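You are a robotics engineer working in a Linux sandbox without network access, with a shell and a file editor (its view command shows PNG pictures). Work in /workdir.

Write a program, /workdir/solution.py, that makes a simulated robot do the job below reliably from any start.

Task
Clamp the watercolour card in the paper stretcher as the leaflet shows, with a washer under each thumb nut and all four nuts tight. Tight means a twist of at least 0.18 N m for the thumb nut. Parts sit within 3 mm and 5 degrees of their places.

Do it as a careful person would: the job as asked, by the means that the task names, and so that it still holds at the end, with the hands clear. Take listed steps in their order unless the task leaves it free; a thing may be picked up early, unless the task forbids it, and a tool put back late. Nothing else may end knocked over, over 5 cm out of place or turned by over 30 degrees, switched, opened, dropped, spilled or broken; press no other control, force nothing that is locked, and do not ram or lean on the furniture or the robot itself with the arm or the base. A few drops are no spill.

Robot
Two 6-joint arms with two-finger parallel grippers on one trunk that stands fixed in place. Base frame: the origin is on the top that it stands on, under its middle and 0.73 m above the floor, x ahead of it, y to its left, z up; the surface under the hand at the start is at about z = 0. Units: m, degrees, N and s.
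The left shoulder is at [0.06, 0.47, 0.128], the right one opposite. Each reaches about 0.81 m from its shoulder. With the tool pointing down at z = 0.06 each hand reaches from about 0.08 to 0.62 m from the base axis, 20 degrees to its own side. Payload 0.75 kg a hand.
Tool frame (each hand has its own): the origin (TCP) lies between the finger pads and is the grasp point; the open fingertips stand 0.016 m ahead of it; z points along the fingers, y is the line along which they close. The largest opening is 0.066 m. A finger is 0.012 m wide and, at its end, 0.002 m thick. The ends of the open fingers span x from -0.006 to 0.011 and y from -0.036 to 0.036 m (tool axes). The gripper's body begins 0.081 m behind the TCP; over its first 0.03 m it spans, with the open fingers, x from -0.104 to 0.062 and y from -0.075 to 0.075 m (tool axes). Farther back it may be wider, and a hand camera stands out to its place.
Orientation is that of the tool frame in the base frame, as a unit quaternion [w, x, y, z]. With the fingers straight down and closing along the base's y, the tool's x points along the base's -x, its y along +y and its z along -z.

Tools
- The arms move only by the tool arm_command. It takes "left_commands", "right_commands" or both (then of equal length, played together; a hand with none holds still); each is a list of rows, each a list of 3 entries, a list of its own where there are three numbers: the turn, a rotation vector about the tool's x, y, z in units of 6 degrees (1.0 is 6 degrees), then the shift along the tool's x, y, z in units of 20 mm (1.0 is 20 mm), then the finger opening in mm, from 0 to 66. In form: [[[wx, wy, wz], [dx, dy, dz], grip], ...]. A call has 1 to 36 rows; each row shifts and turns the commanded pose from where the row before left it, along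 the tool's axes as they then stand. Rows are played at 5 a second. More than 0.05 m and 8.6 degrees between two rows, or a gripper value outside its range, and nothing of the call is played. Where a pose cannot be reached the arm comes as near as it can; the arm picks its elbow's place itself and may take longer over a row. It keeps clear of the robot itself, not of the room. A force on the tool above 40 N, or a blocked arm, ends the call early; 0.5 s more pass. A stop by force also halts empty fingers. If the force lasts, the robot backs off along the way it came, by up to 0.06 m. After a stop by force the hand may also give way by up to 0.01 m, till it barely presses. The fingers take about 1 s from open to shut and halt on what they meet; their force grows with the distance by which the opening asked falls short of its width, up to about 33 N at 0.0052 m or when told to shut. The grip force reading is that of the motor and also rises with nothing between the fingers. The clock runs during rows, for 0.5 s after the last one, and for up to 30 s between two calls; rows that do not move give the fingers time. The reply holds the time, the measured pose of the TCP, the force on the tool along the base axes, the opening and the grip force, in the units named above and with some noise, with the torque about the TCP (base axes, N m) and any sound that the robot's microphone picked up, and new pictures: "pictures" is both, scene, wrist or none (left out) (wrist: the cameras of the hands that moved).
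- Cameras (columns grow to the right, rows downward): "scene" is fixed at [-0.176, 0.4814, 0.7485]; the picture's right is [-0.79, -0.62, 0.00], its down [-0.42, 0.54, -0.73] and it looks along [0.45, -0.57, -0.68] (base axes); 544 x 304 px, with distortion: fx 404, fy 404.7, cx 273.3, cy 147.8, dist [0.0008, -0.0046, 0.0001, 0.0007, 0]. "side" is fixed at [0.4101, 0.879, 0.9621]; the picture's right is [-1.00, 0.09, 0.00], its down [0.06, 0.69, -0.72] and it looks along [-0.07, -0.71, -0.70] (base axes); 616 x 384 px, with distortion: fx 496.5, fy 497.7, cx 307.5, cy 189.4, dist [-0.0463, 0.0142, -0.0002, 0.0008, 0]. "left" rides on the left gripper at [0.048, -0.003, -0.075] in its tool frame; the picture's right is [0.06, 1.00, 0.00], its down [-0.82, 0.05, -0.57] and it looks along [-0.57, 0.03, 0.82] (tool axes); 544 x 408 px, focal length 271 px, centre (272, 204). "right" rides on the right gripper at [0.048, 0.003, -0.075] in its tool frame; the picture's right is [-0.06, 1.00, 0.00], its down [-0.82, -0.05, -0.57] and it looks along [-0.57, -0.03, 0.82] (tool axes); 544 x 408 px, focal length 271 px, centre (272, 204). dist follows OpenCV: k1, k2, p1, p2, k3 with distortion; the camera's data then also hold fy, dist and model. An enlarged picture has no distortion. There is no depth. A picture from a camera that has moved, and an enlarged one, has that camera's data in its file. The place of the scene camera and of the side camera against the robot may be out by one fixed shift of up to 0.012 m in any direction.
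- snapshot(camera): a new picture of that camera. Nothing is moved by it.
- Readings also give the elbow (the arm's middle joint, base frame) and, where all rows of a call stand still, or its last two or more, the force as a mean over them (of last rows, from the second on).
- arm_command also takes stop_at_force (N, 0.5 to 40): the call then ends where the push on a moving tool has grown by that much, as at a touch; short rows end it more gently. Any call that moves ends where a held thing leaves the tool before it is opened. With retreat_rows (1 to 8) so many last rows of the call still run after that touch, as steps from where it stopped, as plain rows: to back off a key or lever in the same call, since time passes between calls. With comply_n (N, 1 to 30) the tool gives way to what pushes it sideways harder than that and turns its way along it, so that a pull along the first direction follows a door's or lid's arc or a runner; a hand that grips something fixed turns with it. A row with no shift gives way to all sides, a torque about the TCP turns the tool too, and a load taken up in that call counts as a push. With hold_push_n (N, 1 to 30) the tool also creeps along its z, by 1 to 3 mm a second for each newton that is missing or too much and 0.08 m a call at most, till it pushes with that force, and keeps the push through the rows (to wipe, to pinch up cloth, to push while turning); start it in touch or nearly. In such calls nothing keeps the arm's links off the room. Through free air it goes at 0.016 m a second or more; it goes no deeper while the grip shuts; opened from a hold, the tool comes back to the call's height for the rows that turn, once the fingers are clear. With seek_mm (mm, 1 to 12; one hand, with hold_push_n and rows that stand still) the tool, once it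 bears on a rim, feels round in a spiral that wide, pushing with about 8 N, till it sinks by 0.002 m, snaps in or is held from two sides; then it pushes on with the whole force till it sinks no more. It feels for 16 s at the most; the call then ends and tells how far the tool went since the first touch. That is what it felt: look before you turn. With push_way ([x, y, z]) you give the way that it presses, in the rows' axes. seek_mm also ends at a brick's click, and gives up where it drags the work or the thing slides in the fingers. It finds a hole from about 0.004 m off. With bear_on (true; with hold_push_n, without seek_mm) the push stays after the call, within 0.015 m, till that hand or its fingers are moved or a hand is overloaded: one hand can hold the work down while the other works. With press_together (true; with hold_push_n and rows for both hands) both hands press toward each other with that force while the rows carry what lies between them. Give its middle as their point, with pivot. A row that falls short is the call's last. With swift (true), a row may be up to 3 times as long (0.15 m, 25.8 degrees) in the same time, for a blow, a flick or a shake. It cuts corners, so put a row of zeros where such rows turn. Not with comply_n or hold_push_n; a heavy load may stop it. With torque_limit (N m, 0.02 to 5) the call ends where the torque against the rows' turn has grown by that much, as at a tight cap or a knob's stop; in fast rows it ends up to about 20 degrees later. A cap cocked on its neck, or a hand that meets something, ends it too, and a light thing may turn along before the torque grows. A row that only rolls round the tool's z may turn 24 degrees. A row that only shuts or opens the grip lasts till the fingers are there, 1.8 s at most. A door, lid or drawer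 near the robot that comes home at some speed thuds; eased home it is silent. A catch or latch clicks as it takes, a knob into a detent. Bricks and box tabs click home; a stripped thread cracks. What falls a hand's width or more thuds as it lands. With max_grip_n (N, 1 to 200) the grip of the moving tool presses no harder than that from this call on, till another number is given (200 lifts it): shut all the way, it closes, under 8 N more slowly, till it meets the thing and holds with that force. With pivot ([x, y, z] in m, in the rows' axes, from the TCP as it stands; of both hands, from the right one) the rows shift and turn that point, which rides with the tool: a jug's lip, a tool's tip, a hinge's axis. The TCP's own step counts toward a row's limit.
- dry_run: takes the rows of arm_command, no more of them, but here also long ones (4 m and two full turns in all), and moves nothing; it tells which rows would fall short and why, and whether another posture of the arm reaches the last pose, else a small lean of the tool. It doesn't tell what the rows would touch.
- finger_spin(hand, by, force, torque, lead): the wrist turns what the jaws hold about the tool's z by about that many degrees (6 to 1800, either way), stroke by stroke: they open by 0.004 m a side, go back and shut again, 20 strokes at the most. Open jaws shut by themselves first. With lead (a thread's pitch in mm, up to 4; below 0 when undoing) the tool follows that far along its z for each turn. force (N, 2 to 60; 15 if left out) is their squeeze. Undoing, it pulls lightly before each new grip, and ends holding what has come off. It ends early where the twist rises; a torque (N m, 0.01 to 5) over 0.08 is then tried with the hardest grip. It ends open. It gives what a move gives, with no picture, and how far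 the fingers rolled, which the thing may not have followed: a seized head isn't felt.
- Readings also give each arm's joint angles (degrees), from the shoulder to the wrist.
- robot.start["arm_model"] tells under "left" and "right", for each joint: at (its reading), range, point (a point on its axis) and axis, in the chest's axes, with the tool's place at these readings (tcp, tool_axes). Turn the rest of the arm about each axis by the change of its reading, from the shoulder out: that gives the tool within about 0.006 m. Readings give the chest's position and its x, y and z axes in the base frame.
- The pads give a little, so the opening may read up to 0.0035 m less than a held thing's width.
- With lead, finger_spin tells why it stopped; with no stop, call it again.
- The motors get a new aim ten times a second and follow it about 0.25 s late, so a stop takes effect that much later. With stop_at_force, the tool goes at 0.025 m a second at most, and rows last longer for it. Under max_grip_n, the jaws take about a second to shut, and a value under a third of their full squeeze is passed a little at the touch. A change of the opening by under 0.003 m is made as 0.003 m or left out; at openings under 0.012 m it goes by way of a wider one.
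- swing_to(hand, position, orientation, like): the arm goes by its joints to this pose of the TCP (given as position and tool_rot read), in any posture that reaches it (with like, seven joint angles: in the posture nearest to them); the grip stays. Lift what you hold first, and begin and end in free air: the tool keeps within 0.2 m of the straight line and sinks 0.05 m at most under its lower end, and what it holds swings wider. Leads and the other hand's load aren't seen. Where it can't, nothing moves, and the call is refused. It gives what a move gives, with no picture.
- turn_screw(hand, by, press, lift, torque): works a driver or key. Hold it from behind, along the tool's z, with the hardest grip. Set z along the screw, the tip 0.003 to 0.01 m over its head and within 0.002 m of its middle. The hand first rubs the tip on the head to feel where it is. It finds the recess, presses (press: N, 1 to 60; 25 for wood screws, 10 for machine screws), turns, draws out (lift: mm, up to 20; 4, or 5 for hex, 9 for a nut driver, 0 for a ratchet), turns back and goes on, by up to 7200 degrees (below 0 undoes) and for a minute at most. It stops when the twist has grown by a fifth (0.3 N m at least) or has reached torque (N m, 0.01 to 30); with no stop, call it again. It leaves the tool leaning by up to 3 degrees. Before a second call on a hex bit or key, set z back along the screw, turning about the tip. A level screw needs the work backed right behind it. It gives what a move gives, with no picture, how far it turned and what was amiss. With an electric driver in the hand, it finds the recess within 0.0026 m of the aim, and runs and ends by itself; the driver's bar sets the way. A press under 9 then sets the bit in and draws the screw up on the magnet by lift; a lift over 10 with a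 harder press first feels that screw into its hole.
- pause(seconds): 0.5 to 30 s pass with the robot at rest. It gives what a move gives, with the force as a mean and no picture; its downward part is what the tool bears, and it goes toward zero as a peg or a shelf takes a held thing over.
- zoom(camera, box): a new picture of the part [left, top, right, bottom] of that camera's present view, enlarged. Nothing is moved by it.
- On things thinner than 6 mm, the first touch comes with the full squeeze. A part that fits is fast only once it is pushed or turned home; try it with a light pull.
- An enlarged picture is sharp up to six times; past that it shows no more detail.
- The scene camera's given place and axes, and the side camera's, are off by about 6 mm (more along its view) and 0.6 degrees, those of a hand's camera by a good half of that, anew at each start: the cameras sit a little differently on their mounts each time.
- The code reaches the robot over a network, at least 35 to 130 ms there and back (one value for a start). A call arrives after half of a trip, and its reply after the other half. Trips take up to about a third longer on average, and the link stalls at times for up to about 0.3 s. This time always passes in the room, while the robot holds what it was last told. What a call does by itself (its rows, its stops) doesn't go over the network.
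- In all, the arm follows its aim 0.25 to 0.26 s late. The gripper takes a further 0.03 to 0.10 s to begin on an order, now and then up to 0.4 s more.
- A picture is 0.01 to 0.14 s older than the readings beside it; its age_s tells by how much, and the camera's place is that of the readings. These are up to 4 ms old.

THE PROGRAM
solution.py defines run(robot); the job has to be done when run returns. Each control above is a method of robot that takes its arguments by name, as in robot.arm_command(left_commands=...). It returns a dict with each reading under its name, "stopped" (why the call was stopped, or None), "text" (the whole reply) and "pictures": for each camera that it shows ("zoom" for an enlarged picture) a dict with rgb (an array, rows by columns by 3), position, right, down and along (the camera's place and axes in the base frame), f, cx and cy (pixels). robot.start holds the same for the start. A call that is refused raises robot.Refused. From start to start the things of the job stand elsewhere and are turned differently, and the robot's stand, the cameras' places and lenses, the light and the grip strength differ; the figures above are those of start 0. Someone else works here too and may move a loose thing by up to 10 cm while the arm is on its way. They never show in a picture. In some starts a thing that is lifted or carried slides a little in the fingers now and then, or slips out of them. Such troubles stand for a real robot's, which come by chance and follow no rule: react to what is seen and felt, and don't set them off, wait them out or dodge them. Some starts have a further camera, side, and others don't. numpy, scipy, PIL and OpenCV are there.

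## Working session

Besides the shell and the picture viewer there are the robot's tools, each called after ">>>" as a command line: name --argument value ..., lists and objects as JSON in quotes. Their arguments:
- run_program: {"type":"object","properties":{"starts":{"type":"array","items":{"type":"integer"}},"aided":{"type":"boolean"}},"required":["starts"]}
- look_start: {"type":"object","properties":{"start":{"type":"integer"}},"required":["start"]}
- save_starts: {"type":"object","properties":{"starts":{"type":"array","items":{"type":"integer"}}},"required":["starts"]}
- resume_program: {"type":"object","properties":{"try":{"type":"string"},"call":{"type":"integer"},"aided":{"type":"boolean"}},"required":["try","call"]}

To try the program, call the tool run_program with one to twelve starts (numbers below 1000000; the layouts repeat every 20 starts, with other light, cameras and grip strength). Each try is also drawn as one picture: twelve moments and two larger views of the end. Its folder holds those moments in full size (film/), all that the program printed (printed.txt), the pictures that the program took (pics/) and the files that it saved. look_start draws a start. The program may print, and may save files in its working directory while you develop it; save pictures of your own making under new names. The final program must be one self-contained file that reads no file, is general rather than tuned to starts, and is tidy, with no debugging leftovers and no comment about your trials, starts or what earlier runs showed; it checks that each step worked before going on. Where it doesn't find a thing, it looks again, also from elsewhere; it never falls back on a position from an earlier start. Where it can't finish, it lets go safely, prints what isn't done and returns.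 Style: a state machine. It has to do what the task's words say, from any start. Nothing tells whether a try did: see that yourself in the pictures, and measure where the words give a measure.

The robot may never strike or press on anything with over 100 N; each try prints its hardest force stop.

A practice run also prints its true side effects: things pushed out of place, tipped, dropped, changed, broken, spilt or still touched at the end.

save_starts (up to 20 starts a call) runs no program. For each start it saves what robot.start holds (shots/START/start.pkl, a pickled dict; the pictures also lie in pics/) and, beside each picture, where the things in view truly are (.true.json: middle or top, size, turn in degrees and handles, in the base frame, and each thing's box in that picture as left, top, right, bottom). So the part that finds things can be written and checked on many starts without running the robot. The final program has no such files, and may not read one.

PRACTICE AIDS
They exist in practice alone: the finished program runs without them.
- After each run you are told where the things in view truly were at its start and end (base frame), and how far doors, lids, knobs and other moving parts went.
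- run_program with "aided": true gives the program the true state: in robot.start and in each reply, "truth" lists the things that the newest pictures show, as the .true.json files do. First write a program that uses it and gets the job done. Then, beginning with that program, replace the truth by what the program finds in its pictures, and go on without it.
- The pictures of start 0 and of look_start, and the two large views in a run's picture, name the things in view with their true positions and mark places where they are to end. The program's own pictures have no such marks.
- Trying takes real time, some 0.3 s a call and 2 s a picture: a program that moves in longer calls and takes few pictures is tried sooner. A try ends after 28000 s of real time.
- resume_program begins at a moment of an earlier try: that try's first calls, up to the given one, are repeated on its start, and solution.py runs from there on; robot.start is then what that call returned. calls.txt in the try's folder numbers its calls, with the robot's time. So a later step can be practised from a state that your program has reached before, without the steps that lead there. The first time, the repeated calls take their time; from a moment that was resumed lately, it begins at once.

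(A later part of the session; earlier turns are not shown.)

```bash
cd /workdir; cat dev/src/60_finding.py dev/src/70_cell.py
```

```text
# ---------------------------------------------------------------- finding things

class Plan:
    """The work top from above at some height, pieced together from views."""

    CELL = 0.003

    def __init__(self, views, height, middle=(0.35, -0.07), reach=(0.35, 0.68)):
        self.views = views
        axes = [np.arange(at - far, at + far, self.CELL) for at, far in zip(middle, reach)]
        self.points = np.stack([*np.meshgrid(*axes, indexing="ij"), np.full((len(axes[0]), len(axes[1])), height)], -1)
        self.pixels = [view.project(self.points) for view in views]
        self.weights = []
        for view, pixels in zip(views, self.pixels):
            sight = view.camera[:3, 3] - self.points
            self.weights.append(view.shows(pixels) * (sight[..., 2] / np.linalg.norm(sight, axis=2)) ** 3)

    def layers(self, colour):
        return [view.sample(view.likely(colour), pixels) for view, pixels in zip(self.views, self.pixels)]

    def blend(self, layers):
        votes = sum(layer * weight for layer, weight in zip(layers, self.weights))
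        return (votes / (sum(self.weights) + 0.02)).astype(np.float32)

    def share(self, colour):
        """From -1 to 1: whether each cell has this colour; 0 where no view shows it."""
        return self.blend([2 * layer - 1 for layer in self.layers(colour)])

    def stencil(self, half, radius, yaw, border):
        """Weights for the mean over a turned and rounded rectangle, less that over a border round it."""
        reach = int((np.hypot(*half) + radius + 1.5 * border) / self.CELL) + 1
        cells = self.CELL * np.stack(np.mgrid[-reach:reach + 1, -reach:reach + 1], -1)
        past = np.abs(cells @ about(UP, yaw)[:2, :2]) - half
        away = np.linalg.norm(np.maximum(past, 0), axis=2) + np.minimum(past.max(2), 0) - radius
        inside = ramp(away, self.CELL / 2, -self.CELL / 2)
        around = ramp(away, border + self.CELL / 2, border - self.CELL / 2) - inside
        return (inside / inside.sum() - 0.5 * around / around.sum()).astype(np.float32)

    def rate(self, share, half, radius, border):
        """For each cell, how well the outline fits there at the best yaw (1 at most), and that yaw."""
        yaws = np.arange(-90, 90, 180 if radius else 3)
        ratings = np.array([cv2.filter2D(share, -1, self.stencil(np.array(half), radius, yaw, border),
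                                         borderType=cv2.BORDER_CONSTANT) for yaw in yaws])
        return ratings.max(0) / 1.5, yaws[ratings.argmax(0)]

    def dark_spots(self):
        """For each cell, by how much a washer there would be darker than all that lies round it."""
        layers = []
        for layer in self.layers("dark"):
            layer = cv2.GaussianBlur(layer, (0, 0), 0.5)
            steps = [np.roll(layer, np.round(2 * way[:2]).astype(int), (0, 1))
                     - np.roll(layer, np.round(4.7 * way[:2]).astype(int), (0, 1))
                     for way in (about(UP, angle)[:, 0] for angle in range(0, 360, 45))]
            layers.append(np.clip(np.sort(steps, 0)[1:3].mean(0) / 0.15, -0.3, 1))
        return self.blend(layers)


def find_base(views):
    """A wooden rectangle with the board's colour round it, or None."""
    plan = Plan(views, BASE_TOP)
    ratings, yaws = plan.rate((plan.share("wood") - plan.share("board")) / 2, BASE_HALF, 0, 0.03)
    cell = np.unravel_index(ratings.argmax(), ratings.shape)
    if ratings[cell] < 0.3:
        return None
    place = pose(plan.points[cell], about(UP, yaws[cell]))
    shape, doubt = base_shape(), spread([0.01, 0.01, 4], [0.015, 0.015, 0.0001])
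    fits = [Fit([view], shape, place @ pose(axes=about(UP, yaw)), doubt, (12, 8, 5, 3))
            for view in views for yaw in (-5, 0, 5)]
    fit = max(fits, key=lambda fit: (fit.support - 0.4) * fit.count)
    if fit.support < 0.6:
        return place
    return pose(np.r_[fit.place[:2, 3], place[2, 3]], about(UP, heading(fit.place[:3, 0])))


def telling_views(kind, views, place, count=3):
    """Those few views that show a part best, and from the most different sides."""
    worth, sights = [], []
    for view in views:
        sight = place[:3, 3] - view.camera[:3, 3]
        shown = view.shows(view.project(apply(place, kind.cloud))).mean()
        worth.append(shown ** 2 * (sight @ view.camera[:3, 2] > 0) * np.sqrt(abs(unit(sight)[2])) / (sight @ sight))
        sights.append(sight)
    chosen = []
    while len(chosen) < count and max(worth) > 0.5:
        chosen.append(int(np.argmax(worth)))
        worth = [value * ramp(angle_between(sight, sights[chosen[-1]]), 0, 30) for value, sight in zip(worth, sights)]
    return [views[index] for index in chosen]


def rated_fit(kind, views, guess, covariance, reaches, others=()):
    """A fit with a rating from 0 to 1 for how well it explains the views."""
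    fit = Fit(views, kind.shape, guess, covariance, reaches, others)
    fit.rating = fit.support
    if kind is not WASHER and views:
        fit.rating = (fit.support + np.mean([overlap(view, kind.shape, fit.place, others) for view in views])) / 2
    return fit


def identify(kind, views, rough, others=()):
    """Tries the ways in which a part may lie about a rough place, and returns the best fit."""
    views = telling_views(kind, views, rough)
    doubt = spread({NUT: 15, CARD: (1, 1, 5)}.get(kind, 6), [0.006, 0.006, 0.008])
    reaches = (12, 7, 4) if kind.radius else (18, 10, 5)
    fits = []
    for stance in kind.stances:
        fits.append(rated_fit(kind, views, rough @ pose(axes=stance), doubt, reaches, others))
        if len(fits) == 2 and max(fit.rating for fit in fits) > 0.9:
            break
    best = sorted(fits, key=lambda fit: -fit.rating)[:3]
    return max((rated_fit(kind, views, fit.place, doubt, (5, 3, 3), others) for fit in best), key=lambda fit: fit.rating)


def search(kind, views, allowed, others=(), **window):
    """Fits of the things that look like this kind of part, the likeliest first."""
    plan = Plan(views, 0.04 if kind is CARD else 0.02, **window)
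    if kind is WASHER:
        ratings, yaws = plan.dark_spots(), np.zeros(plan.points.shape[:2])
    else:
        ratings, yaws = plan.rate(plan.share(kind.shape.colour), kind.half[:2], 0.85 * kind.radius,
                                  0.02 if kind is CARD else 0.009)
    ratings = ratings * allowed(plan.points)
    for _ in range(3 * len(kind.seats)):
        cell = np.unravel_index(ratings.argmax(), ratings.shape)
        if ratings[cell] < (0.12 if kind is NUT else 0.3):
            return
        rough = pose(plan.points[cell], about(UP, yaws[cell]))
        yield identify(kind, views, rough, others)
        ratings[(np.abs(apply(inverse(rough), plan.points)[..., :2]) < kind.size[:2] + 0.008).all(2)] = 0


# ---------------------------------------------------------------- both arms at the work top

class Cell:
    """The two arms and what is known about the things before them."""

    def __init__(self, robot):
        self.robot = robot
        self.left, self.right = self.arms = Arm(robot, "left"), Arm(robot, "right")
        self.base = None
        self.base_shape = base_shape()
        self.fixed = []
        self.parts = []

    def holder(self, part):
        return next((arm for arm in self.arms if arm.part is part), None)

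    def lying(self, without=None):
        return [part for part in self.parts if part is not without and not self.holder(part)]

    def solids(self, without=None):
        return self.fixed + [part.kind.solid(part.place) for part in self.lying(without)]

    def screens(self, without=None):
        """The shapes that may hide a part from a camera."""
        return [(self.base_shape, self.base)] + [(part.kind.shape, part.place) for part in self.lying(without)]

    def other(self, arm):
        return self.left if arm is self.right else self.right

    def obstacles(self, arm):
        """All that an arm has to keep clear of; the other arm counts while it holds a part."""
        other = self.other(arm)
        return self.solids() + (other.solids() + [other.part.kind.solid(other.tool @ other.grip)] if other.part else [])

    def room_for(self, arm, tool, solids=None):
        """How far a hand in this pose, and what it holds, stay from everything else."""
        points, pads = hand_cloud(round(max(arm.opening, arm.gap), 3))
        if arm.part:
            load = apply(arm.grip, arm.part.kind.cloud)
            points, pads = np.r_[points, load], np.r_[pads, np.zeros(len(load))]
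        return clearance(solids or self.obstacles(arm), apply(tool, points), pads)

    def route(self, arm, goal):
        """A path of joints to the goal that climbs over whatever lies between."""
        solids = self.obstacles(arm)
        ends = [arm.tool, arm.calibration.tool(goal)]
        rooms = np.array([self.room_for(arm, end, solids) - 0.002 for end in ends])

        def clear(joints, wanted):
            tool = arm.calibration.tool(joints)
            away = np.array([np.linalg.norm(difference(tool, end) * (0.1, 0.1, 0.1, 1, 1, 1)) for end in ends])
            return self.room_for(arm, tool, solids) >= min(wanted, *(rooms + 10 * (wanted - 0.008) * away))

        for wanted, degrees in product((0.03, 0.015, 0.008), (0, 3, 6, 10, 15, 22, 30)):
            lift = np.radians([0, -degrees, 0, 0, degrees, 0])
            stops = [np.clip(joints + lift, *arm.chain.limits.T) for joints in (arm.joints, goal)] if degrees else []
            stops = [arm.joints, *stops, goal]
            path = [joints for pair in zip(stops, stops[1:]) for joints in arm.steps(*pair)]
            if all(clear((before + after) / 2, wanted) and clear(after, wanted)
                   for before, after in zip([arm.joints] + path, path)):
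                return path
        raise Trouble(f"there is no free way for the {arm.name} arm")

    def travel(self, arm, goal, **options):
        """Takes an arm to the given joints, once the other one is out of its way."""
        if not self.other(arm).part:
            self.park(self.other(arm))
        self.go(arm, goal, **options)

    def go(self, arm, goal, **options):
        if not arm.anchored:
            arm.anchor()
        arm.bias = np.zeros(6)
        if arm.follow(self.route(arm, goal), **options):
            raise Trouble(f"the {arm.name} arm was stopped on its way")

    def park(self, arm):
        goal = arm.chain.solve(pose(np.r_[arm.chain.shoulder[:2] + (0.24, -0.04 * arm.chain.side), 0.24], leaning(0)))
        if np.abs(goal - arm.joints).max() > 0.1:
            self.go(arm, goal, rest=0)

    def viewpoints(self, arm, point, distance, pitches=(-35, -15, 5, 25, 45)):
        """Joints, tool poses and lines of sight with which the hand's camera looks at a point."""
        for yaw, pitch in product(range(-180, 180, 20), pitches):
            tool = arm.aimed(leaning(yaw, pitch), point, -0.4, distance)
            joints = arm.solve(tool, 3)
            if joints is not None:
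                yield joints, tool, point - apply(tool, arm.calibration.eye()[:3, 3])

    def viewpoint(self, arm, points, distance, unlike=(), screens=()):
        """The joints for a clear view of some points, from another side than the given sights; or None."""
        middle, options = points.mean(0), []
        for joints, tool, sight in self.viewpoints(arm, middle, distance):
            cost = (100 * (1 - arm.sees(tool, points).mean()) + 0.4 * abs(angle_between(sight, -UP) - 25)
                    + 0.1 * arm.effort(joints) + sum(max(0, 50 - angle_between(sight, other)) for other in unlike))
            options.append((cost, joints, tool, middle - sight))
        best = (np.inf, None)
        for cost, joints, tool, eye in sorted(options, key=lambda option: option[0]):
            if cost < best[0] and self.room_for(arm, tool) > 0.015:
                hidden = [shape.hides(apply(inverse(at), eye), apply(inverse(at), points)) for shape, at in screens]
                best = min(best, (cost + 100 * np.any(hidden, 0).mean(), joints), key=lambda option: option[0])
        return best[1]

    def sight_base(self, arm, shot):
        """The base in a hand's picture as a sighting, or None."""
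        view, calibration = arm.view(shot), arm.calibration
        doubt = calibration.doubt(shot[1], self.base) + spread(0.3, 0.001)

        def rating(fit):
            return fit.support * overlap(view, self.base_shape, fit.place) ** 2 * (fit.count > 60)

        fit = Fit([view], self.base_shape, self.base, 4 * doubt, (5, 3, 3))
        for step in np.random.default_rng(0).multivariate_normal(np.zeros(6), doubt + spread(1, 0.003), 10):
            if rating(fit) > 0.8:
                break
            guess = slide_onto(view, self.base_shape, moved(self.base, step), 54)
            other = Fit([view], self.base_shape, guess, 4 * doubt + spread(2, 0.006), (24, 16, 10, 5, 3, 3))
            fit = max(fit, other, key=rating)
        return calibration.sighting(shot[1], self.base, view.camera, fit) if rating(fit) > 0.7 else None

    def sight_fingers(self, arm, shot):
        view = View(shot[0], arm.gains, arm.calibration.eye())
        fit = Fit([view], fingers_shape(shot[2]), np.eye(4), spread(1, 0.004), (16, 8, 4, 3))
        return arm.calibration.sighting(None, np.eye(4), view.camera, fit) if fit.support > 0.6 else None

    def calibration_postures(self, arm, count):
        """Postures that look at the base and differ as much as they can, a plain one first."""
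        postures = []
        for yaw, pitch, roll, distance in product(range(0, 360, 20), (-25, -5, 15), (-20, 0, 20), (0.24, 0.31)):
            tool = arm.aimed(leaning(yaw, pitch, roll), self.base[:3, 3], -0.3, distance)
            joints = arm.solve(tool, 5)
            if joints is not None and self.room_for(arm, tool) > 0.045:
                postures.append(joints)
        chosen = [self.viewpoint(arm, apply(self.base, self.base_shape.points), 0.36)]
        while len(chosen) < count:
            apart = np.linalg.norm((np.array(postures)[:, None] - chosen) * (3, 2, 2, 1.5, 1.5, 0.7), axis=2)
            chosen.append(postures[apart.min(1).argmax()])
        return chosen[:1] + sorted(chosen[1:], key=lambda joints: joints[5])

    def calibrate(self, arm):
        """Looks at the base from many postures. Returns the shots, or None if they do not agree."""
        shots, sightings = [], []
        for joints in self.calibration_postures(arm, 10):
            self.travel(arm, joints, look=True, rest=2)
            shots.append(arm.shot())
            sightings += filter(None, [self.sight_base(arm, shots[-1])])
            arm.calibration.learn(sightings)
        for _ in range(2):
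            bases = list(filter(None, (self.sight_base(arm, shot) for shot in shots)))
            fingers = list(filter(None, (self.sight_fingers(arm, shot) for shot in shots[::3])))
            arm.sightings = bases + fingers
            arm.calibration.learn(arm.sightings)
        agreed = sum(arm.calibration.miss(sighting) < 3 for sighting in bases)
        return shots if agreed >= 7 and fingers else None
```

```bash
cd /workdir; cat dev/src/72_eyes.py dev/src/75_plan.py
```

```text
# ---------------------------------------------------------------- keeping track of the parts

class Lookout:
    """Finds the parts with the hands' cameras and keeps the cell's list of them true."""

    def __init__(self, cell):
        self.cell = cell
        self.lookalikes = []

    def allowed(self, kind, without=None):
        """A test for the places where a part of this kind may yet turn up."""
        cell = self.cell
        taken = [(inverse(part.place), part.kind.size[:2] + 0.009 * (kind is WASHER))
                 for part in cell.lying(without) if part.kind is not CARD or kind is CARD]
        taken += [(inverse(place), other.size[:2]) for other, place in self.lookalikes if other is kind]

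        def test(points):
            x, y, _ = np.moveaxis(apply(inverse(cell.base), points), -1, 0)
            free = (x > -0.29) & (x < BOARD_HALF[0] + 0.03) & (y > -0.58) & (y < np.where(x < -0.17, 0.5, 0.42))
            for arm in cell.arms:
                free &= np.linalg.norm(points[..., :2] - arm.chain.shoulder[:2], axis=-1) > 0.1
            for back, size in taken:
                free &= (np.abs(apply(back, points)[..., :2]) > size).any(-1)
            return free
        return test

    def missing(self, kind):
        return len(kind.seats) - sum(part.kind is kind for part in self.cell.parts)

    def gather(self, views):
        """Adds to the list what the views show of the parts that are missing from it."""
        for kind in (CARD, LONG_BAR, SHORT_BAR, NUT, WASHER):
            if self.missing(kind) > 0:
                for fit in search(kind, views, self.allowed(kind), self.cell.screens()):
                    if fit.rating > 0.6 and self.allowed(kind)(fit.place[:3, 3]):
                        self.cell.parts.append(Part(kind, tidied(kind, fit.place)))
                    if not self.missing(kind):
                        break

    def survey(self, views=()):
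        """Looks over the whole work top, and once more from elsewhere if a part is still missing."""
        cell, views = self.cell, list(views)
        spots = apply(cell.base, [(x, y, -0.02) for x in np.arange(-0.28, 0.19, 0.02) for y in np.arange(-0.57, 0.5, 0.02)])
        spots = spots[self.allowed(CARD)(spots) | (np.abs(apply(inverse(cell.base), spots)[:, 1]) < 0.4)]

        def cover(shown, eye):
            sight = eye - spots
            return shown * (sight[:, 2] / np.linalg.norm(sight, axis=1)) ** 3

        covered = sum(cover(view.shows(view.project(spots)), view.camera[:3, 3]) for view in views)
        for wanted in (0.6, 1.8):
            for arm in sorted(cell.arms, key=lambda arm: abs(arm.tool[1, 3])):
                mine = spots[:, 1] * arm.chain.side > -0.02
                options = [(joints, cover(arm.sees(tool, spots), point - sight))
                           for point in spots[mine][::53] for joints, tool, sight in cell.viewpoints(arm, point, 0.35, (0, 20))
                           if cell.room_for(arm, tool, cell.fixed) > 0.06]
                for _ in range(6):
                    gains = [np.minimum(gain, np.maximum(wanted - covered, 0))[mine].sum() for _, gain in options]
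                    best = np.argmax([gain * (1 - arm.effort(joints) / 400) for gain, (joints, _) in zip(gains, options)])
                    if gains[best] < 4:
                        break
                    joints, gain = options.pop(best)
                    arm.opening = WIDE_OPEN
                    cell.travel(arm, joints, look=True)
                    views.append(arm.view())
                    covered = covered + gain
            self.gather(views)
            if not any(self.missing(kind) for kind in KINDS):
                return

    def close_views(self, arm, kind, place, without, count=2, unlike=()):
        cell, views, sights = self.cell, [], list(unlike)
        points = apply(place, kind.cloud)
        for _ in range(count):
            for distance in kind.distance * np.array([1, 1.3, 1.7]):
                joints = cell.viewpoint(arm, points, distance, sights, cell.screens(without))
                if joints is not None:
                    arm.opening = WIDE_OPEN
                    cell.travel(arm, joints, look=True)
                    views.append(arm.view())
                    sights.append(place[:3, 3] - views[-1].camera[:3, 3])
                    break
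        return views

    def confirm(self, arm, part):
        """Makes sure from the hand's newest picture that a part is still there, and corrects its place."""
        fit = rated_fit(part.kind, [arm.view()], part.place, spread(0.7, [0.002, 0.002, 0.001]), (8, 5, 3),
                        self.cell.screens(part))
        say('   check', part.kind.name, '%.2f %.2f' % (fit.rating, fit.weakest), mm(difference(fit.place, part.place)))
        if fit.rating < 0.5:
            raise Trouble(f"the {part.kind.name} has been moved")
        part.place = shifted(part.place, fit.place[:3, 3] - part.place[:3, 3])

    def inspect(self, arm, part):
        """Takes a close look at a part from two sides; follows it if it has been moved."""
        cell, kind = self.cell, part.kind
        for _ in range(3):
            views = self.close_views(arm, kind, part.place, part)
            if not views:
                break
            rough = pose(part.place[:3, 3], about(UP, heading(part.place[:3, 0])))
            fit = identify(kind, views, rough, cell.screens(part))
            alone = [rated_fit(kind, [view], fit.place, spread(0.5, 0.0007), (3,), cell.screens(part)).rating for view in views]
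            say('   inspect',kind.name,fit.place[:3,3]*1000,'tilt %.0f'%angle_between(fit.place[:3,2],UP),'%.2f'%fit.rating,np.array(alone))
            if fit.rating > 0.68 and alone[-1] > 0.55:
                part.place = tidied(kind, fit.place)
                return
            window = {"middle": part.place[:2, 3], "reach": [0.13 + kind.size.max()] * 2}
            fit = next((fit for fit in search(kind, views[-1:], self.allowed(kind, part), cell.screens(part), **window)
                        if fit.rating > 0.6), None)
            if fit is None:
                break
            part.place = fit.place
        cell.parts.remove(part)
        if kind is WASHER:
            self.lookalikes = self.lookalikes[-5:] + [(kind, part.place)]
        raise Trouble(f"a {kind.name} is not where it was seen")


# ---------------------------------------------------------------- choosing arms and grips

def way_out(tool):
    """The steepest way up that runs along the pads; straight back if they lie nearly level."""
    roll = tool[..., 2:3, 1]
    return np.where(np.abs(roll) < 0.65, (UP - roll * tool[..., :3, 1]) / np.sqrt(1.0001 - roll ** 2), -tool[..., :3, 2])


def tidied(kind, place):
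    """A measured pose without the slight lean that is only noise; round parts get a level y axis."""
    axis = place[:3, 2] * (np.sign(place[2, 2]) if kind is WASHER else 1)
    level = {WASHER: 14, NUT: 7}.get(kind, 2.5)
    for upright in (UP, -UP):
        axis = upright if angle_between(axis, upright) < level else axis
    if not kind.radius:
        return pose(place[:3, 3], swing(place[:3, 2], axis) @ place[:3, :3])
    return pose(place[:3, 3], about(UP, heading(axis)) @ about(LEFT, angle_between(axis, UP)))


def cheapest(options, default=None):
    return min(options, key=lambda option: option[0], default=default)


class Move:
    """One arm takes a part in one grip and brings it to a goal: a seat, a place to rest, or the other hand."""

    def __init__(self, cost, arm, grip, twin, goal, seat=None, aloft=False):
        self.cost, self.arm, self.grip, self.twin = cost, arm, grip, twin
        self.goal, self.seat, self.aloft = goal, seat, aloft


class Planner:
    """Finds the least awkward way to get a part to a free seat, or to a place on the way there."""

    RELAY = 20
    HOVER = 0.03

    def __init__(self, cell):
        self.cell = cell

    def hold(self, arm, kind, place, grip, solids, limit=np.inf, rise=HOVER, lowest=-0.6):
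        """The cost and the twin of the best pose in which an arm has a part at a place; inf if none beats the limit."""
        tools = place @ kind.twins @ inverse(grip.place)
        best = (np.inf, None)
        if tools[:, 2, 2].min() > lowest:
            return best
        above = tools.copy()
        above[:, :3, 3] += rise * way_out(tools)
        costs = np.array([1, 0.5]) @ arm.strain(np.r_[tools, above]).reshape(2, -1)
        costs += np.where(tools[:, 2, 2] > lowest, np.inf, 6 * np.arccos(-0.9999 * tools[:, 2, 2]) + 20 * abs(tools[:, 2, 1]))
        points, pads = hand_cloud(round(grip.width + FINGER_ROOM, 3))
        for index in np.argsort(costs):
            if costs[index] >= min(limit, best[0] - 2):
                break
            hand, way = apply(tools[index], points), way_out(tools[index])
            if clearance(solids, hand + 0.002 * (kind is WASHER) * way, pads) > 0.0002:
                tight = ramp(clearance(solids, hand + 0.007 * way, pads), 0.005, 0)
                best = cheapest([best, (costs[index] + 12 * tight, kind.twins[index])])
        return best

    def seat_goals(self, kind):
        """Where a part is let go at each free seat: a washer drops the last bit, a nut is still high on its stud."""
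        taken = [part.seat for part in self.cell.parts if part.kind is kind]
        return [(0, shifted(self.cell.base @ seat, {WASHER: 0.003, NUT: 0.006}.get(kind, 0) * UP), index)
                for index, seat in enumerate(kind.seats) if index not in taken]

    def carry(self, part, goals, grips, limit=np.inf):
        """The best move to one of the goals, which are given as (cost, place, seat); or None."""
        kind, solids, best = part.kind, self.cell.solids(part), None
        giver = self.cell.holder(part)
        around = {"solids": solids + giver.solids(), "lowest": 0.5} if giver else {"solids": solids}
        for grip, arm in product(grips, self.cell.arms):
            if arm is not giver and goals and grip.cost + goals[0][0] < limit:
                taking, twin = self.hold(arm, kind, part.place, grip, limit=limit - grip.cost - goals[0][0], **around)
                for cost, goal, seat in goals:
                    cost += grip.cost + taking
                    if cost < limit:
                        cost += self.hold(arm, kind, goal, grip, solids, limit - cost)[0]
                    if cost < limit:
                        best, limit = Move(cost, arm, grip, twin, goal, seat), cost
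        return best

    def seating_grips(self, part, arm, grips):
        """Those of the grips in which an arm can seat a part, as (cost, arm, grip), the best first."""
        solids, goals = self.cell.solids(part), self.seat_goals(part.kind)
        options = [(grip.cost + min(self.hold(arm, part.kind, goal, grip, solids)[0] for _, goal, _ in goals), arm, grip)
                   for grip in grips]
        return sorted((option for option in options if option[0] < np.inf), key=lambda option: option[0])

    def rests(self, part, stances, onward):
        """The best free and flat places to lay a part in some stance, for one of (cost, arm, grip) to follow."""
        cell, kind, solids, spots, goals = self.cell, part.kind, self.cell.solids(part), [], []
        for x, y, (level, cost) in product(np.arange(-0.225, 0.12, 0.03), np.arange(-0.3, 0.36, 0.02),
                                           ((BOARD_TOP, 0), (0, 3), (BASE_TOP, 15))):
            spot = apply(cell.base, (x, y, level - BASE_TOP))
            if clearance(solids, spot[None] + 0.03 * UP) > 0.024 and clearance(cell.fixed, spot[None] - 0.002 * UP) < 0:
                spots.append((cost + 20 * np.linalg.norm(spot - part.place[:3, 3]), spot))
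        for (cost, spot), stance in product(sorted(spots, key=lambda option: option[0]), stances):
            axes, cost = cell.base[:3, :3] @ stance, cost + self.RELAY
            place = pose(spot - (kind.cloud @ axes.T)[:, 2].min() * UP, axes)
            worst = further = goals[15][0] - cost if len(goals) > 15 else np.inf
            for extra, arm, grip in onward:
                if extra < further:
                    further = min(further, extra + self.hold(arm, kind, place, grip, solids, further - extra)[0])
            outline = (kind.cloud * (1 + 0.005 / kind.size)) @ axes.T * (1, 1, 0) + spot
            if (further < worst and clearance(solids, outline + 0.005 * UP) > 0.003
                    and all(clearance(cell.fixed, point[None]) < 0 for point in outline[::6] - 0.002 * UP)):
                goals.append((cost + further, shifted(place, 0.0015 * UP), None))
                goals.sort(key=lambda goal: goal[0])
        return goals[:24]

    def meeting(self, part):
        """A move that holds a bar out in the air, so that the other hand can take it by another face."""
        cell, kind, pairs = self.cell, part.kind, []
        points, pads = hand_cloud(round(BAR_WIDTH + FINGER_ROOM, 3))
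        for giver in cell.arms:
            takes = [(grip.cost, grip, *self.hold(giver, kind, part.place, grip, cell.solids(part))) for grip in kind.grips]
            takes = sorted((take for take in takes if take[2] < np.inf), key=lambda take: take[0] + take[2])
            puts = self.seating_grips(part, cell.other(giver), kind.grips)
            for (own, first, taking, twin), (putting, _, second), other in product(takes[:40], puts[:40], kind.twins):
                tools = inverse(first.place), other @ inverse(second.place)
                if clearance(hand_solids(tools[0]), apply(tools[1], points), pads) > 0.012:
                    pairs.append((own + taking + putting, giver, first, twin, tools))
        best = None
        for cost, giver, grip, twin, tools in sorted(pairs, key=lambda pair: pair[0])[:20]:
            for y, yaw, roll in product((-0.05, 0, 0.05), range(0, 360, 45), range(0, 360, 45)):
                place = pose((cell.base[0, 3] - 0.03, y, 0.18), about(UP, yaw) @ about(AHEAD, roll))
                hands = [(arm, place @ tool) for arm, tool in zip((giver, cell.other(giver)), tools)]
                if all(tool[2, 2] < 0.1 and tool[1, 2] * arm.chain.side < 0.1 for arm, tool in hands):
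                    total = cost + sum(arm.strain(tool) for arm, tool in hands)
                    if total < (best.cost if best else np.inf):
                        best = Move(total, giver, grip, twin, place, aloft=True)
        return best

    def relay(self, part, stances, onward, limit=np.inf):
        """A move to a place of rest. A nut may be let go a little askew, and then tips into its stance."""
        goals = self.rests(part, stances, onward)
        move = self.carry(part, goals, part.kind.grips, limit)
        if move or part.kind is not NUT or limit < np.inf:
            return move
        askew = [(cost, shifted(place @ pose(axes=axes), 0.002 * UP), None)
                 for cost, place, _ in goals[:8] for axes in tipped([(18, 8)])]
        return self.carry(part, askew, part.kind.grips)

    def plan(self, part):
        """The next move of a bar, washer or nut. A nut can only be seated when held nearly along its axis."""
        kind = part.kind
        seating = [grip for grip in kind.grips if grip.place[2, 2] < (-0.97 if kind is NUT else -0.5)]
        move = self.carry(part, self.seat_goals(kind), seating)
        if self.cell.holder(part) or (move and move.cost < self.RELAY + 20):
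            return move
        onward = [option for arm in self.cell.arms for option in self.seating_grips(part, arm, seating[:40])[:3]]
        if part.place[2, 2] > -0.5:
            stances = [np.eye(3)] if kind.radius else [np.eye(3), about(UP, 90)]
            move = self.relay(part, stances, onward, move.cost - 5 if move else np.inf) or move
        if move or kind is WASHER:
            return move
        if kind is not NUT:
            return self.meeting(part)
        onward = [(0, arm, grip) for arm, grip in product(self.cell.arms, kind.grips)
                  if abs(angle_between(grip.place[:3, 2], -UP) - 45) < 1 and grip.cost < 8]
        return self.relay(part, [about(UP, yaw) @ about(LEFT, 90) for yaw in range(0, 360, 45)], onward)
```

```bash
cd /workdir; cat dev/src/80_hands.py dev/src/82_card.py; cat dev/xlib.py dev/dbg.py dev/build.py dev/x7.py dev/off.py dev/ed.py
```

```text
# ---------------------------------------------------------------- taking and placing

class Handler:
    """The moves of one hand with one part."""

    HOVER = 0.03

    def __init__(self, cell, lookout, planner):
        self.cell, self.lookout, self.planner = cell, lookout, planner

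    def marks(self, arm):
        return apply(arm.grip, arm.part.kind.mouths)

    def check_grip(self, arm):
        """Measures how the held part sits in the fingers."""
        kind, tool = arm.part.kind, arm.tool
        play = spread((3, 10, 3) if kind.radius else (2, 3, 1), (0.003, 0.0005, 0.003), arm.grip[:3, 3], TIP * UP)
        axes = np.kron(np.eye(2), tool[:3, :3])
        fit = rated_fit(kind, [arm.view()], tool @ arm.grip, axes @ play @ axes.T, (14, 8, 4, 3))
        say('   grip', kind.name, '%.2f %.2f %.2f' % (fit.rating, fit.support, fit.weakest), mm(difference(inverse(tool) @ fit.place, arm.grip)), 'gap %.1f' % (1000 * arm.gap))
        if fit.rating < 0.45:
            raise Trouble(f"the {kind.name} is not where it should be in the fingers")
        arm.grip = inverse(tool) @ fit.place

    def take(self, part, move):
        cell, arm, grip = self.cell, move.arm, move.grip

        def grasp():
            return part.place @ move.twin @ inverse(grip.place)

        way = way_out(grasp())
        arm.opening = grip.width + FINGER_ROOM
        cell.travel(arm, arm.reach(shifted(grasp(), self.HOVER * way)), look=True, rest=2)
        self.lookout.confirm(arm, part)
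        tips = np.array([TIP * UP])
        arm.glide(shifted(grasp(), 0.012 * way), look=True)
        arm.settle(shifted(grasp(), 0.012 * way), tips, 0.0012)
        self.lookout.confirm(arm, part)
        arm.glide(grasp(), free=False, look=True)
        say('   at grasp', mm(difference(arm.tool, grasp())), arm.force)
        arm.settle(grasp(), tips, 0.002, 0.0012, tries=3)
        say('   settled', mm(difference(arm.tool, grasp())), arm.force)
        held = inverse(arm.tool) @ part.place @ move.twin
        arm.set_fingers(0.0)
        say('   shut gap %.1f' % (1000 * arm.gap))
        if not -0.005 < arm.gap - grip.width < 0.003:
            raise Trouble(f"the fingers missed the {part.kind.name}")
        arm.part, arm.grip = part, pose(held[:3, 3] * (1, 0, 1), grip.place[:3, :3])
        arm.width = grip.width
        arm.glide(shifted(arm.tool, self.HOVER * way), look=True, rest=2)
        self.check_grip(arm)

    def bring(self, arm, goal, rise):
        """Takes the held part to some height over a place. Returns that place, turned as suits the arm."""
        part = arm.part
        _, twin = self.planner.hold(arm, part.kind, goal, arm.grip, arm.width, self.cell.fixed[:1], rise)
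        if twin is None:
            raise Trouble(f"the {part.kind.name} cannot be put there as it is held")
        self.cell.travel(arm, arm.reach(shifted(goal @ twin, rise * UP) @ inverse(arm.grip)), look=True, rest=2)
        self.check_grip(arm)
        return goal @ twin

    def thread_on(self, arm, seat):
        """Lowers the held part over its studs. Returns its seat, turned as it is held."""
        kind = arm.part.kind
        goal = self.cell.base @ kind.seats[seat]
        tips = STUD_HEIGHT - apply(kind.seats[seat], kind.mouths)[0, 2]
        goal = self.bring(arm, goal, tips + 0.015)

        def tool(height):
            return shifted(goal, (tips + height) * UP) @ inverse(arm.grip)

        for attempt in range(6):
            arm.glide(tool(0.004), look=True)
            arm.settle(tool(0.004), self.marks(arm), 0.0006)
            say('   over', mm(difference(arm.tool, tool(0.004))), arm.force)
            arm.glide(tool(-0.007), stride=0.004, free=False, look=True)
            say('   down', mm(difference(arm.tool, tool(-0.007))), arm.force)
            self.check_grip(arm)
            heights = apply(arm.tool, self.marks(arm))[:, 2] - self.cell.base[2, 3] - STUD_HEIGHT
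            say('   heights', heights * 1000)
            if heights.max() < -0.0025 or kind is NUT:
                return goal
        raise Trouble(f"the {kind.name} does not go onto its stud")

    def release(self, arm, rise=0.035):
        part = arm.part
        part.place = arm.tool @ arm.grip
        arm.part = None
        arm.set_fingers(arm.width + FINGER_ROOM)
        arm.glide(shifted(arm.tool, rise * way_out(arm.tool)), look=True)


# ---------------------------------------------------------------- the card

class CardGrip:
    """A pinch on one of the card's short edges, and the hand's poses on the way into it and out of it.

    The hand is too bulky to lie level, so the lower finger first scoops the edge up till the card
    slopes as the hand does. The card is laid down the other way round: far edge first.
    """

    OPENING = 0.03
    BITE = 0.016
    STEEP = 46
    SLOPE = 18

    def __init__(self, end, offset, skew, side):
        self.edge = pose(axes=about(UP, end)) @ pose((offset, -CARD_HALF[1], -CARD_THICK / 2))
        self.axes = about(UP, skew) @ np.array([-side * AHEAD, side * UP, LEFT]).T
        self.side = side
        self.place = inverse(self.tool(np.eye(4), 0, (0, self.BITE, 0), CARD_THICK))
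        self.cost = 200 * abs(offset) + 0.1 * abs(skew)

    def tool(self, card, pitch, tip, opening=OPENING):
        """The hand pitched down against the card, with its lower fingertip at a point counted from the edge."""
        return (card @ self.edge @ pose(tip, about(AHEAD, -pitch) @ self.axes)
                @ pose((-TIP_MIDDLE, self.side * opening / 2, -TIP)))

    def tilted(self, card, slope, span):
        """The card with the held edge raised about a line that far from it."""
        hinge = card @ self.edge @ pose(span * LEFT)
        return hinge @ pose(axes=about(AHEAD, -slope)) @ inverse(hinge) @ card

    def bearing(self, card, slope, span, pitch):
        """The hand pitched so far from level, with the tilted card's edge on its lower pad."""
        return self.tool(self.tilted(card, slope, span), pitch - slope, about(AHEAD, slope - pitch) @ (self.BITE * LEFT))

    def way_in(self, card):
        return [self.tool(card, self.STEEP, (0, inward, height))
                for inward, height in ((-0.007, 0.03), (-0.007, -0.012), (0.011, -0.012))]

    def scoop(self, card):
        return [self.bearing(card, slope, 0.165, pitch)
                for slope, pitch in ((0, self.STEEP), (8, 36), (self.SLOPE - 1, self.SLOPE))]

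    def way_out(self, card):
        span = 2 * CARD_HALF[1]
        return [self.bearing(card, self.SLOPE, span, self.SLOPE), self.bearing(card, 10, span, 38),
                self.tool(card, 58, (0, 0.005, 0.004)), self.tool(card, 58, (0, -0.012, 0.004)),
                self.tool(card, 58, (0, -0.014, 0.04))]


class CardHandler:
    """Takes the card off its rails, lays it on the base and nudges it home."""

    def __init__(self, cell, lookout):
        self.cell, self.lookout = cell, lookout

    def strain(self, arm, tools, solids):
        """How awkward some poses of the open hand are; inf if it cannot take them all."""
        strain = arm.strain(np.array(tools)).max()
        points, pads = hand_cloud(CardGrip.OPENING)
        room = min(clearance(solids, apply(tool, points), pads) for tool in tools) if strain < np.inf else 0
        return strain + 12 * ramp(room, 0.005, 0) if room > 0 else np.inf

    def plan(self, card):
        cell, best = self.cell, None
        solids = cell.solids(card)
        for arm, *shape in product(cell.arms, (0, 180), np.arange(-0.05, 0.051, 0.01), range(-40, 41, 10), (1, -1)):
            grip = CardGrip(*shape)
            cost = grip.cost + self.strain(arm, grip.way_in(card.place) + grip.scoop(card.place), solids)
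            for twin in CARD.twins if cost < np.inf else ():
                goal = cell.base @ CARD.seats[0] @ twin
                total = cost + self.strain(arm, grip.way_out(goal), solids)
                if total < (best.cost if best else np.inf):
                    best = Move(total, arm, grip, np.eye(4), goal, 0)
        return best

    def take(self, card, move):
        cell, arm, grip = self.cell, move.arm, move.grip
        arm.opening = grip.OPENING
        cell.travel(arm, arm.reach(grip.way_in(card.place)[0]), look=True, rest=2)
        self.lookout.confirm(arm, card)
        above, before, under = grip.way_in(card.place)
        tips = np.array([TIP * UP])
        arm.settle(above, tips, 0.002)
        arm.glide(before, look=True)
        arm.settle(before, tips, 0.002, 0.0015, tries=3)
        say('   before', mm(difference(arm.tool, before)), arm.force)
        self.lookout.confirm(arm, card)
        arm.glide(under, stride=0.006, look=True)
        say('   under', mm(difference(arm.tool, under)), arm.force)
        arm.glide(*grip.scoop(card.place), stride=0.008, look=True)
        say('   scooped', mm(difference(arm.tool, grip.scoop(card.place)[-1])), arm.force)
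        arm.set_fingers(0.0, look=True)
        say('   shut gap %.1f' % (1000 * arm.gap))
        if arm.gap > 0.005:
            raise Trouble("the fingers missed the card")
        arm.part, arm.grip, arm.width = card, grip.place, CARD_THICK
        arm.glide(shifted(arm.tool, 0.06 * UP), look=True)

    def measure(self, arm):
        """The other hand looks how the card sits in the fingers."""
        helper, tool = self.cell.other(arm), arm.tool
        views = self.lookout.close_views(helper, CARD, tool @ arm.grip, arm.part)
        doubt = spread(4, 0.006, apply(tool, arm.grip[:3, 3]), apply(tool, TIP * UP))
        fit = rated_fit(CARD, views, tool @ arm.grip, doubt, (24, 14, 8, 5, 3))
        say('   measured %.2f %.2f' % (fit.rating, fit.weakest), len(views), mm(difference(fit.place, tool @ arm.grip)))
        if fit.rating < 0.55:
            raise Trouble("the card is not where it should be in the fingers")
        arm.grip = inverse(tool) @ fit.place

    def lay(self, move):
        cell, arm, grip = self.cell, move.arm, move.grip
        sloping = grip.tilted(move.goal, grip.SLOPE, 2 * CARD_HALF[1])
        cell.travel(arm, arm.reach(shifted(sloping, 0.05 * UP) @ inverse(arm.grip)), look=True)
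        self.measure(arm)
        card, over = arm.part, shifted(sloping, 0.008 * UP) @ inverse(arm.grip)
        arm.glide(shifted(over, 0.03 * UP), look=True)
        arm.settle(shifted(over, 0.03 * UP), apply(arm.grip, CARD.cloud), 0.0015, 0.004)
        arm.glide(over, look=True)
        arm.settle(over, apply(arm.grip, CARD.cloud), 0.001, 0.003)
        say('   over', mm(difference(arm.tool, over)), arm.force)
        arm.glide(shifted(over, -0.006 * UP), stride=0.004, free=False, look=True)
        say('   down', mm(difference(arm.tool, shifted(over, -0.006 * UP))), arm.force)
        slid = (inverse(move.goal) @ sloping @ inverse(arm.grip) @ grip.place @ inverse(sloping) @ move.goal)[:3, 3]
        arm.part, card.place = None, move.goal
        arm.set_fingers(grip.OPENING, look=True)
        for tool in grip.way_out(move.goal @ pose(slid * (1, 1, 0))):
            arm.glide(tool, stride=0.008, free=False, look=True)
            say('   out', mm(difference(arm.tool, tool)), arm.force)


import sys; sys.path.insert(0,'/workdir/dev')
from dbg import *
import truth,os,traceback
NAME={'card':'watercolour card','long bar':'long clamp bar','short bar':'short clamp bar','washer':'washer','thumb nut':'thumb nut'}
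def dump(cell,tag,**more):
    d=dict(base=cell.base,start=START[0],n=cell.robot.n,more=more,
      parts=[(p.kind.name,{k:v for k,v in vars(p).items() if k!='kind'}) for p in cell.parts],
      arms={a.name:dict(errors=a.calibration.errors,cov=a.calibration.covariance,part=cell.parts.index(a.part) if a.part else None,
         **{k:getattr(a,k) for k in('opening','command','anchored','bias','way','sightings','grip','width','joints')}) for a in cell.arms})
    pickle.dump(d,open(f'ck_{tag}.pkl','wb'));say('CHECKPOINT',tag,'call',cell.robot.n)
START=[None]
def restore(robot,path):
    d=pickle.load(open(path,'rb'));now=robot.start;robot.start=START[0]=d['start'];cell=Cell(robot);robot.n=d['n']
    cell.base=d['base'];cell.fixed=surroundings(cell.base)
    for n,v in d['parts']:
        p=Part([k for k in KINDS if k.name==n][0],v['place']);vars(p).update(v);cell.parts.append(p)
    for a in cell.arms:
        s=dict(d['arms'][a.name]);a.calibration.errors=s.pop('errors');a.calibration.covariance=s.pop('cov');i=s.pop('part')
        a.note(now);vars(a).update(s);a.part=None if i is None else cell.parts[i]
    return cell,d['more']
def prepare(robot):
    cell=Cell(robot);st=START[0]=robot.start
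    fixed=[View(st['pictures'][c],white_gains(st['pictures'][c]['rgb'])) for c in('scene','side') if c in st['pictures']]
    cell.base=find_base(fixed+[a.view() for a in cell.arms]);cell.fixed=surroundings(cell.base)
    views=[]
    for a in cell.arms:
        shots=cell.calibrate(a);say(a.name,shots is not None,max(a.calibration.miss(s) for s in a.sightings))
        views+=[a.view(s) for s in shots or []]
    Lookout(cell).survey(views);dump(cell,'survey')
    return cell
def report(cell,arm,kind,place,tag=''):
    W=cell.base@inverse(pose([0.36,truth.yb(truth.start_number()),BASE_TOP]))
    T=[t for t in arm.reply.get('truth') or [] if t['name']==NAME[kind.name]]
    if not T: return say('   TRUE',tag,'unseen')
    q=apply(inverse(W),place[:3,3]);t=min(T,key=lambda t:np.linalg.norm(q-t['centre']))
    say('   TRUE',tag,kind.name,'est-true',1000*(q-t['centre']),'yaw %.1f/%.1f'%(wrap(heading(W[:3,:3].T@place[:3,0]),180),wrap(t['yaw'],180)),'tilt %.1f/%s'%(angle_between(place[:3,2],UP),t['tilt']),t['centre'],'call',cell.robot.n)
"""dev helpers used inside experiments"""
import pickle,sys,time,numpy as np,cv2
np.set_printoptions(precision=2,suppress=True,linewidth=220)
class Log:
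    """logs calls without the rgb arrays (they are in pics/)"""
    def __init__(s,robot,name='log.pkl'):
        s.r=robot;s.start=robot.start;s.Refused=robot.Refused;s.n=0
        s.f=open(name,'wb');pickle.dump(('start',{},dict(robot.start)),s.f);s.f.flush()
    def __getattr__(s,name):
        fn=getattr(s.r,name)
        def call(**k):
            out=fn(**k);s.n+=1
            o=dict(out)
            if o.get('pictures'): o['pictures']={c:{**{a:b for a,b in p.items() if a!='rgb'},'png':cv2.imencode('.png',np.asarray(p['rgb']),[cv2.IMWRITE_PNG_COMPRESSION,1])[1]} for c,p in o['pictures'].items()}
            pickle.dump((name,k,o),s.f);s.f.flush()
            return out
        return call
_f=None
def say(*a):
    global _f
    if _f is None:_f=open('out.txt','w')
    print(*a,file=_f,flush=True)
def mm(d): return np.r_[np.degrees(d[:3]),1000*d[3:]]
def extra(o): return [l for l in o['text'].split('\n') if not l.startswith(('left_','right_','chest','time_s')) and 'joints allow' not in l]
"""build.py [extra.py ...]: dev/src/*.py (+ extras) -> dev/S.py and solution.py"""
import glob,sys
src=''.join(open(f).read() for f in sorted(glob.glob('/workdir/dev/src/*.py')))
src=src.rstrip('\n')+'\n'
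open('/workdir/dev/S.py','w').write(src)
if '--lib' not in sys.argv:
    open('/workdir/solution.py','w').write(src+''.join('\n\n'+open(f).read() for f in sys.argv[1:]))
def run(robot):
    robot=Log(robot);K=truth.start_number()
    cell=restore(robot,f'/workdir/runs/014_start{K}/ck_survey.pkl')[0] if robot.start['time_s']>0 else prepare(robot)
    eyes=Lookout(cell);h=CardHandler(cell,eyes);card=[p for p in cell.parts if p.kind is CARD][0]
    for _ in range(3):
        try:
            eyes.inspect(cell.left,card);report(cell,cell.left,CARD,card.place,'inspected')
            move=h.plan(card);arm=move.arm
            h.take(card,move);report(cell,arm,CARD,arm.tool@arm.grip,'lifted')
            h.lay(move);report(cell,arm,CARD,card.place,'laid')
            eyes.inspect(cell.right,card);report(cell,cell.right,CARD,card.place,'inspected');say(mm(difference(card.place,move.goal)))
            dump(cell,'card');break
        except Trouble as e:
            say('TROUBLE',e,robot.n)
            break
"""offline helpers: rebuild shots from a run folder"""
import sys,pickle,time,glob; sys.path.insert(0,'/workdir/dev')
from S import *; import S; from rd import load,folder; from viz import *; from mont import mont; from dbg import mm; import truth
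np.set_printoptions(precision=2,suppress=True,linewidth=220)
class Fake:
    def __init__(s,start): s.start=start
def with_rgb(run,i,o):
    d=folder(run)
    for c,p in (o.get('pictures') or {}).items():
        if 'png' in p: p['rgb']=cv2.imdecode(p['png'],1)
        if 'rgb' not in p: p['rgb']=cv2.imread(f'{d}/pics/{i:03d}_{c}.png')[...,::-1].copy()
    return o
def shot_of(arm,run,L,i):
    arm.note(with_rgb(run,i,L[i][2]));return arm.shot()
def cell_from(d):
    cell=Cell(Fake(d['start']));cell.base=d['base'];cell.fixed=surroundings(cell.base)
    for a in cell.arms:a.calibration.errors=d['cal'][a.name]
    return cell
def save(ims,cols,w=None): mont(ims,cols,'/workdir/dev/m.png',w)
def cell_ck(run,tag='survey'):
    d=pickle.load(open(folder(run)+f'/ck_{tag}.pkl','rb'));cell=Cell(Fake(d['start']));cell.base=d['base'];cell.fixed=surroundings(cell.base)
    for a in cell.arms:a.calibration.errors=d['arms'][a.name]['errors'];a.calibration.covariance=d['arms'][a.name]['cov'];a.sightings=d['arms'][a.name]['sightings']
    for n,v in d['parts']:
        p=Part([k for k in KINDS if k.name==n][0],v['place']);vars(p).update(v);cell.parts.append(p)
    return cell
def view_at(cell,run,L,i):
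    o=L[i][2];c=[c for c in (o.get('pictures') or {}) if c in('left','right')]
    if not c: return None,None
    a=getattr(cell,c[0]);return a,a.view(shot_of(a,run,L,i))
def ortho(view,base,z,x0,x1,y0,y1,res):
    xs=np.arange(x1,x0,-res);ys=np.arange(y1,y0,-res)
    P=apply(base,np.stack([*np.meshgrid(xs,ys,indexing='ij'),np.full((len(xs),len(ys)),z-BASE_TOP)],-1))
    px=view.project(P);im=np.ascontiguousarray(np.clip(view.sample(view.image,px),0,255)[...,::-1].astype(np.uint8))*view.shows(px)[...,None].astype(np.uint8)
    for v in np.arange(np.ceil(x0/.05)*.05,x1,.05): cv2.line(im,(0,int((x1-v)/res)),(8,int((x1-v)/res)),(0,0,255),1);cv2.putText(im,'%.0f'%(v*1000),(10,int((x1-v)/res)+4),0,.35,(0,0,255),1)
    for v in np.arange(np.ceil(y0/.05)*.05,y1,.05): cv2.line(im,(int((y1-v)/res),0),(int((y1-v)/res),8),(0,0,255),1);cv2.putText(im,'%.0f'%(v*1000),(int((y1-v)/res)-10,20),0,.35,(0,0,255),1)
    return im
def sub(path, old, new):
    path='/workdir/dev/src/'+path if not path.startswith('/') else path
    s=open(path).read()
    assert s.count(old)==1,(path,old,s.count(old))
    open(path,'w').write(s.replace(old,new))
def cut(path, start, end, new):
    """replace from start marker up to (not including) end marker (None = end of file)"""
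    path='/workdir/dev/src/'+path if not path.startswith('/') else path
    s=open(path).read()
    assert s.count(start)==1,(path,start,s.count(start))
    i=s.index(start);j=len(s) if end is None else s.index(end,i+1)
    open(path,'w').write(s[:i]+new+s[j:])
```

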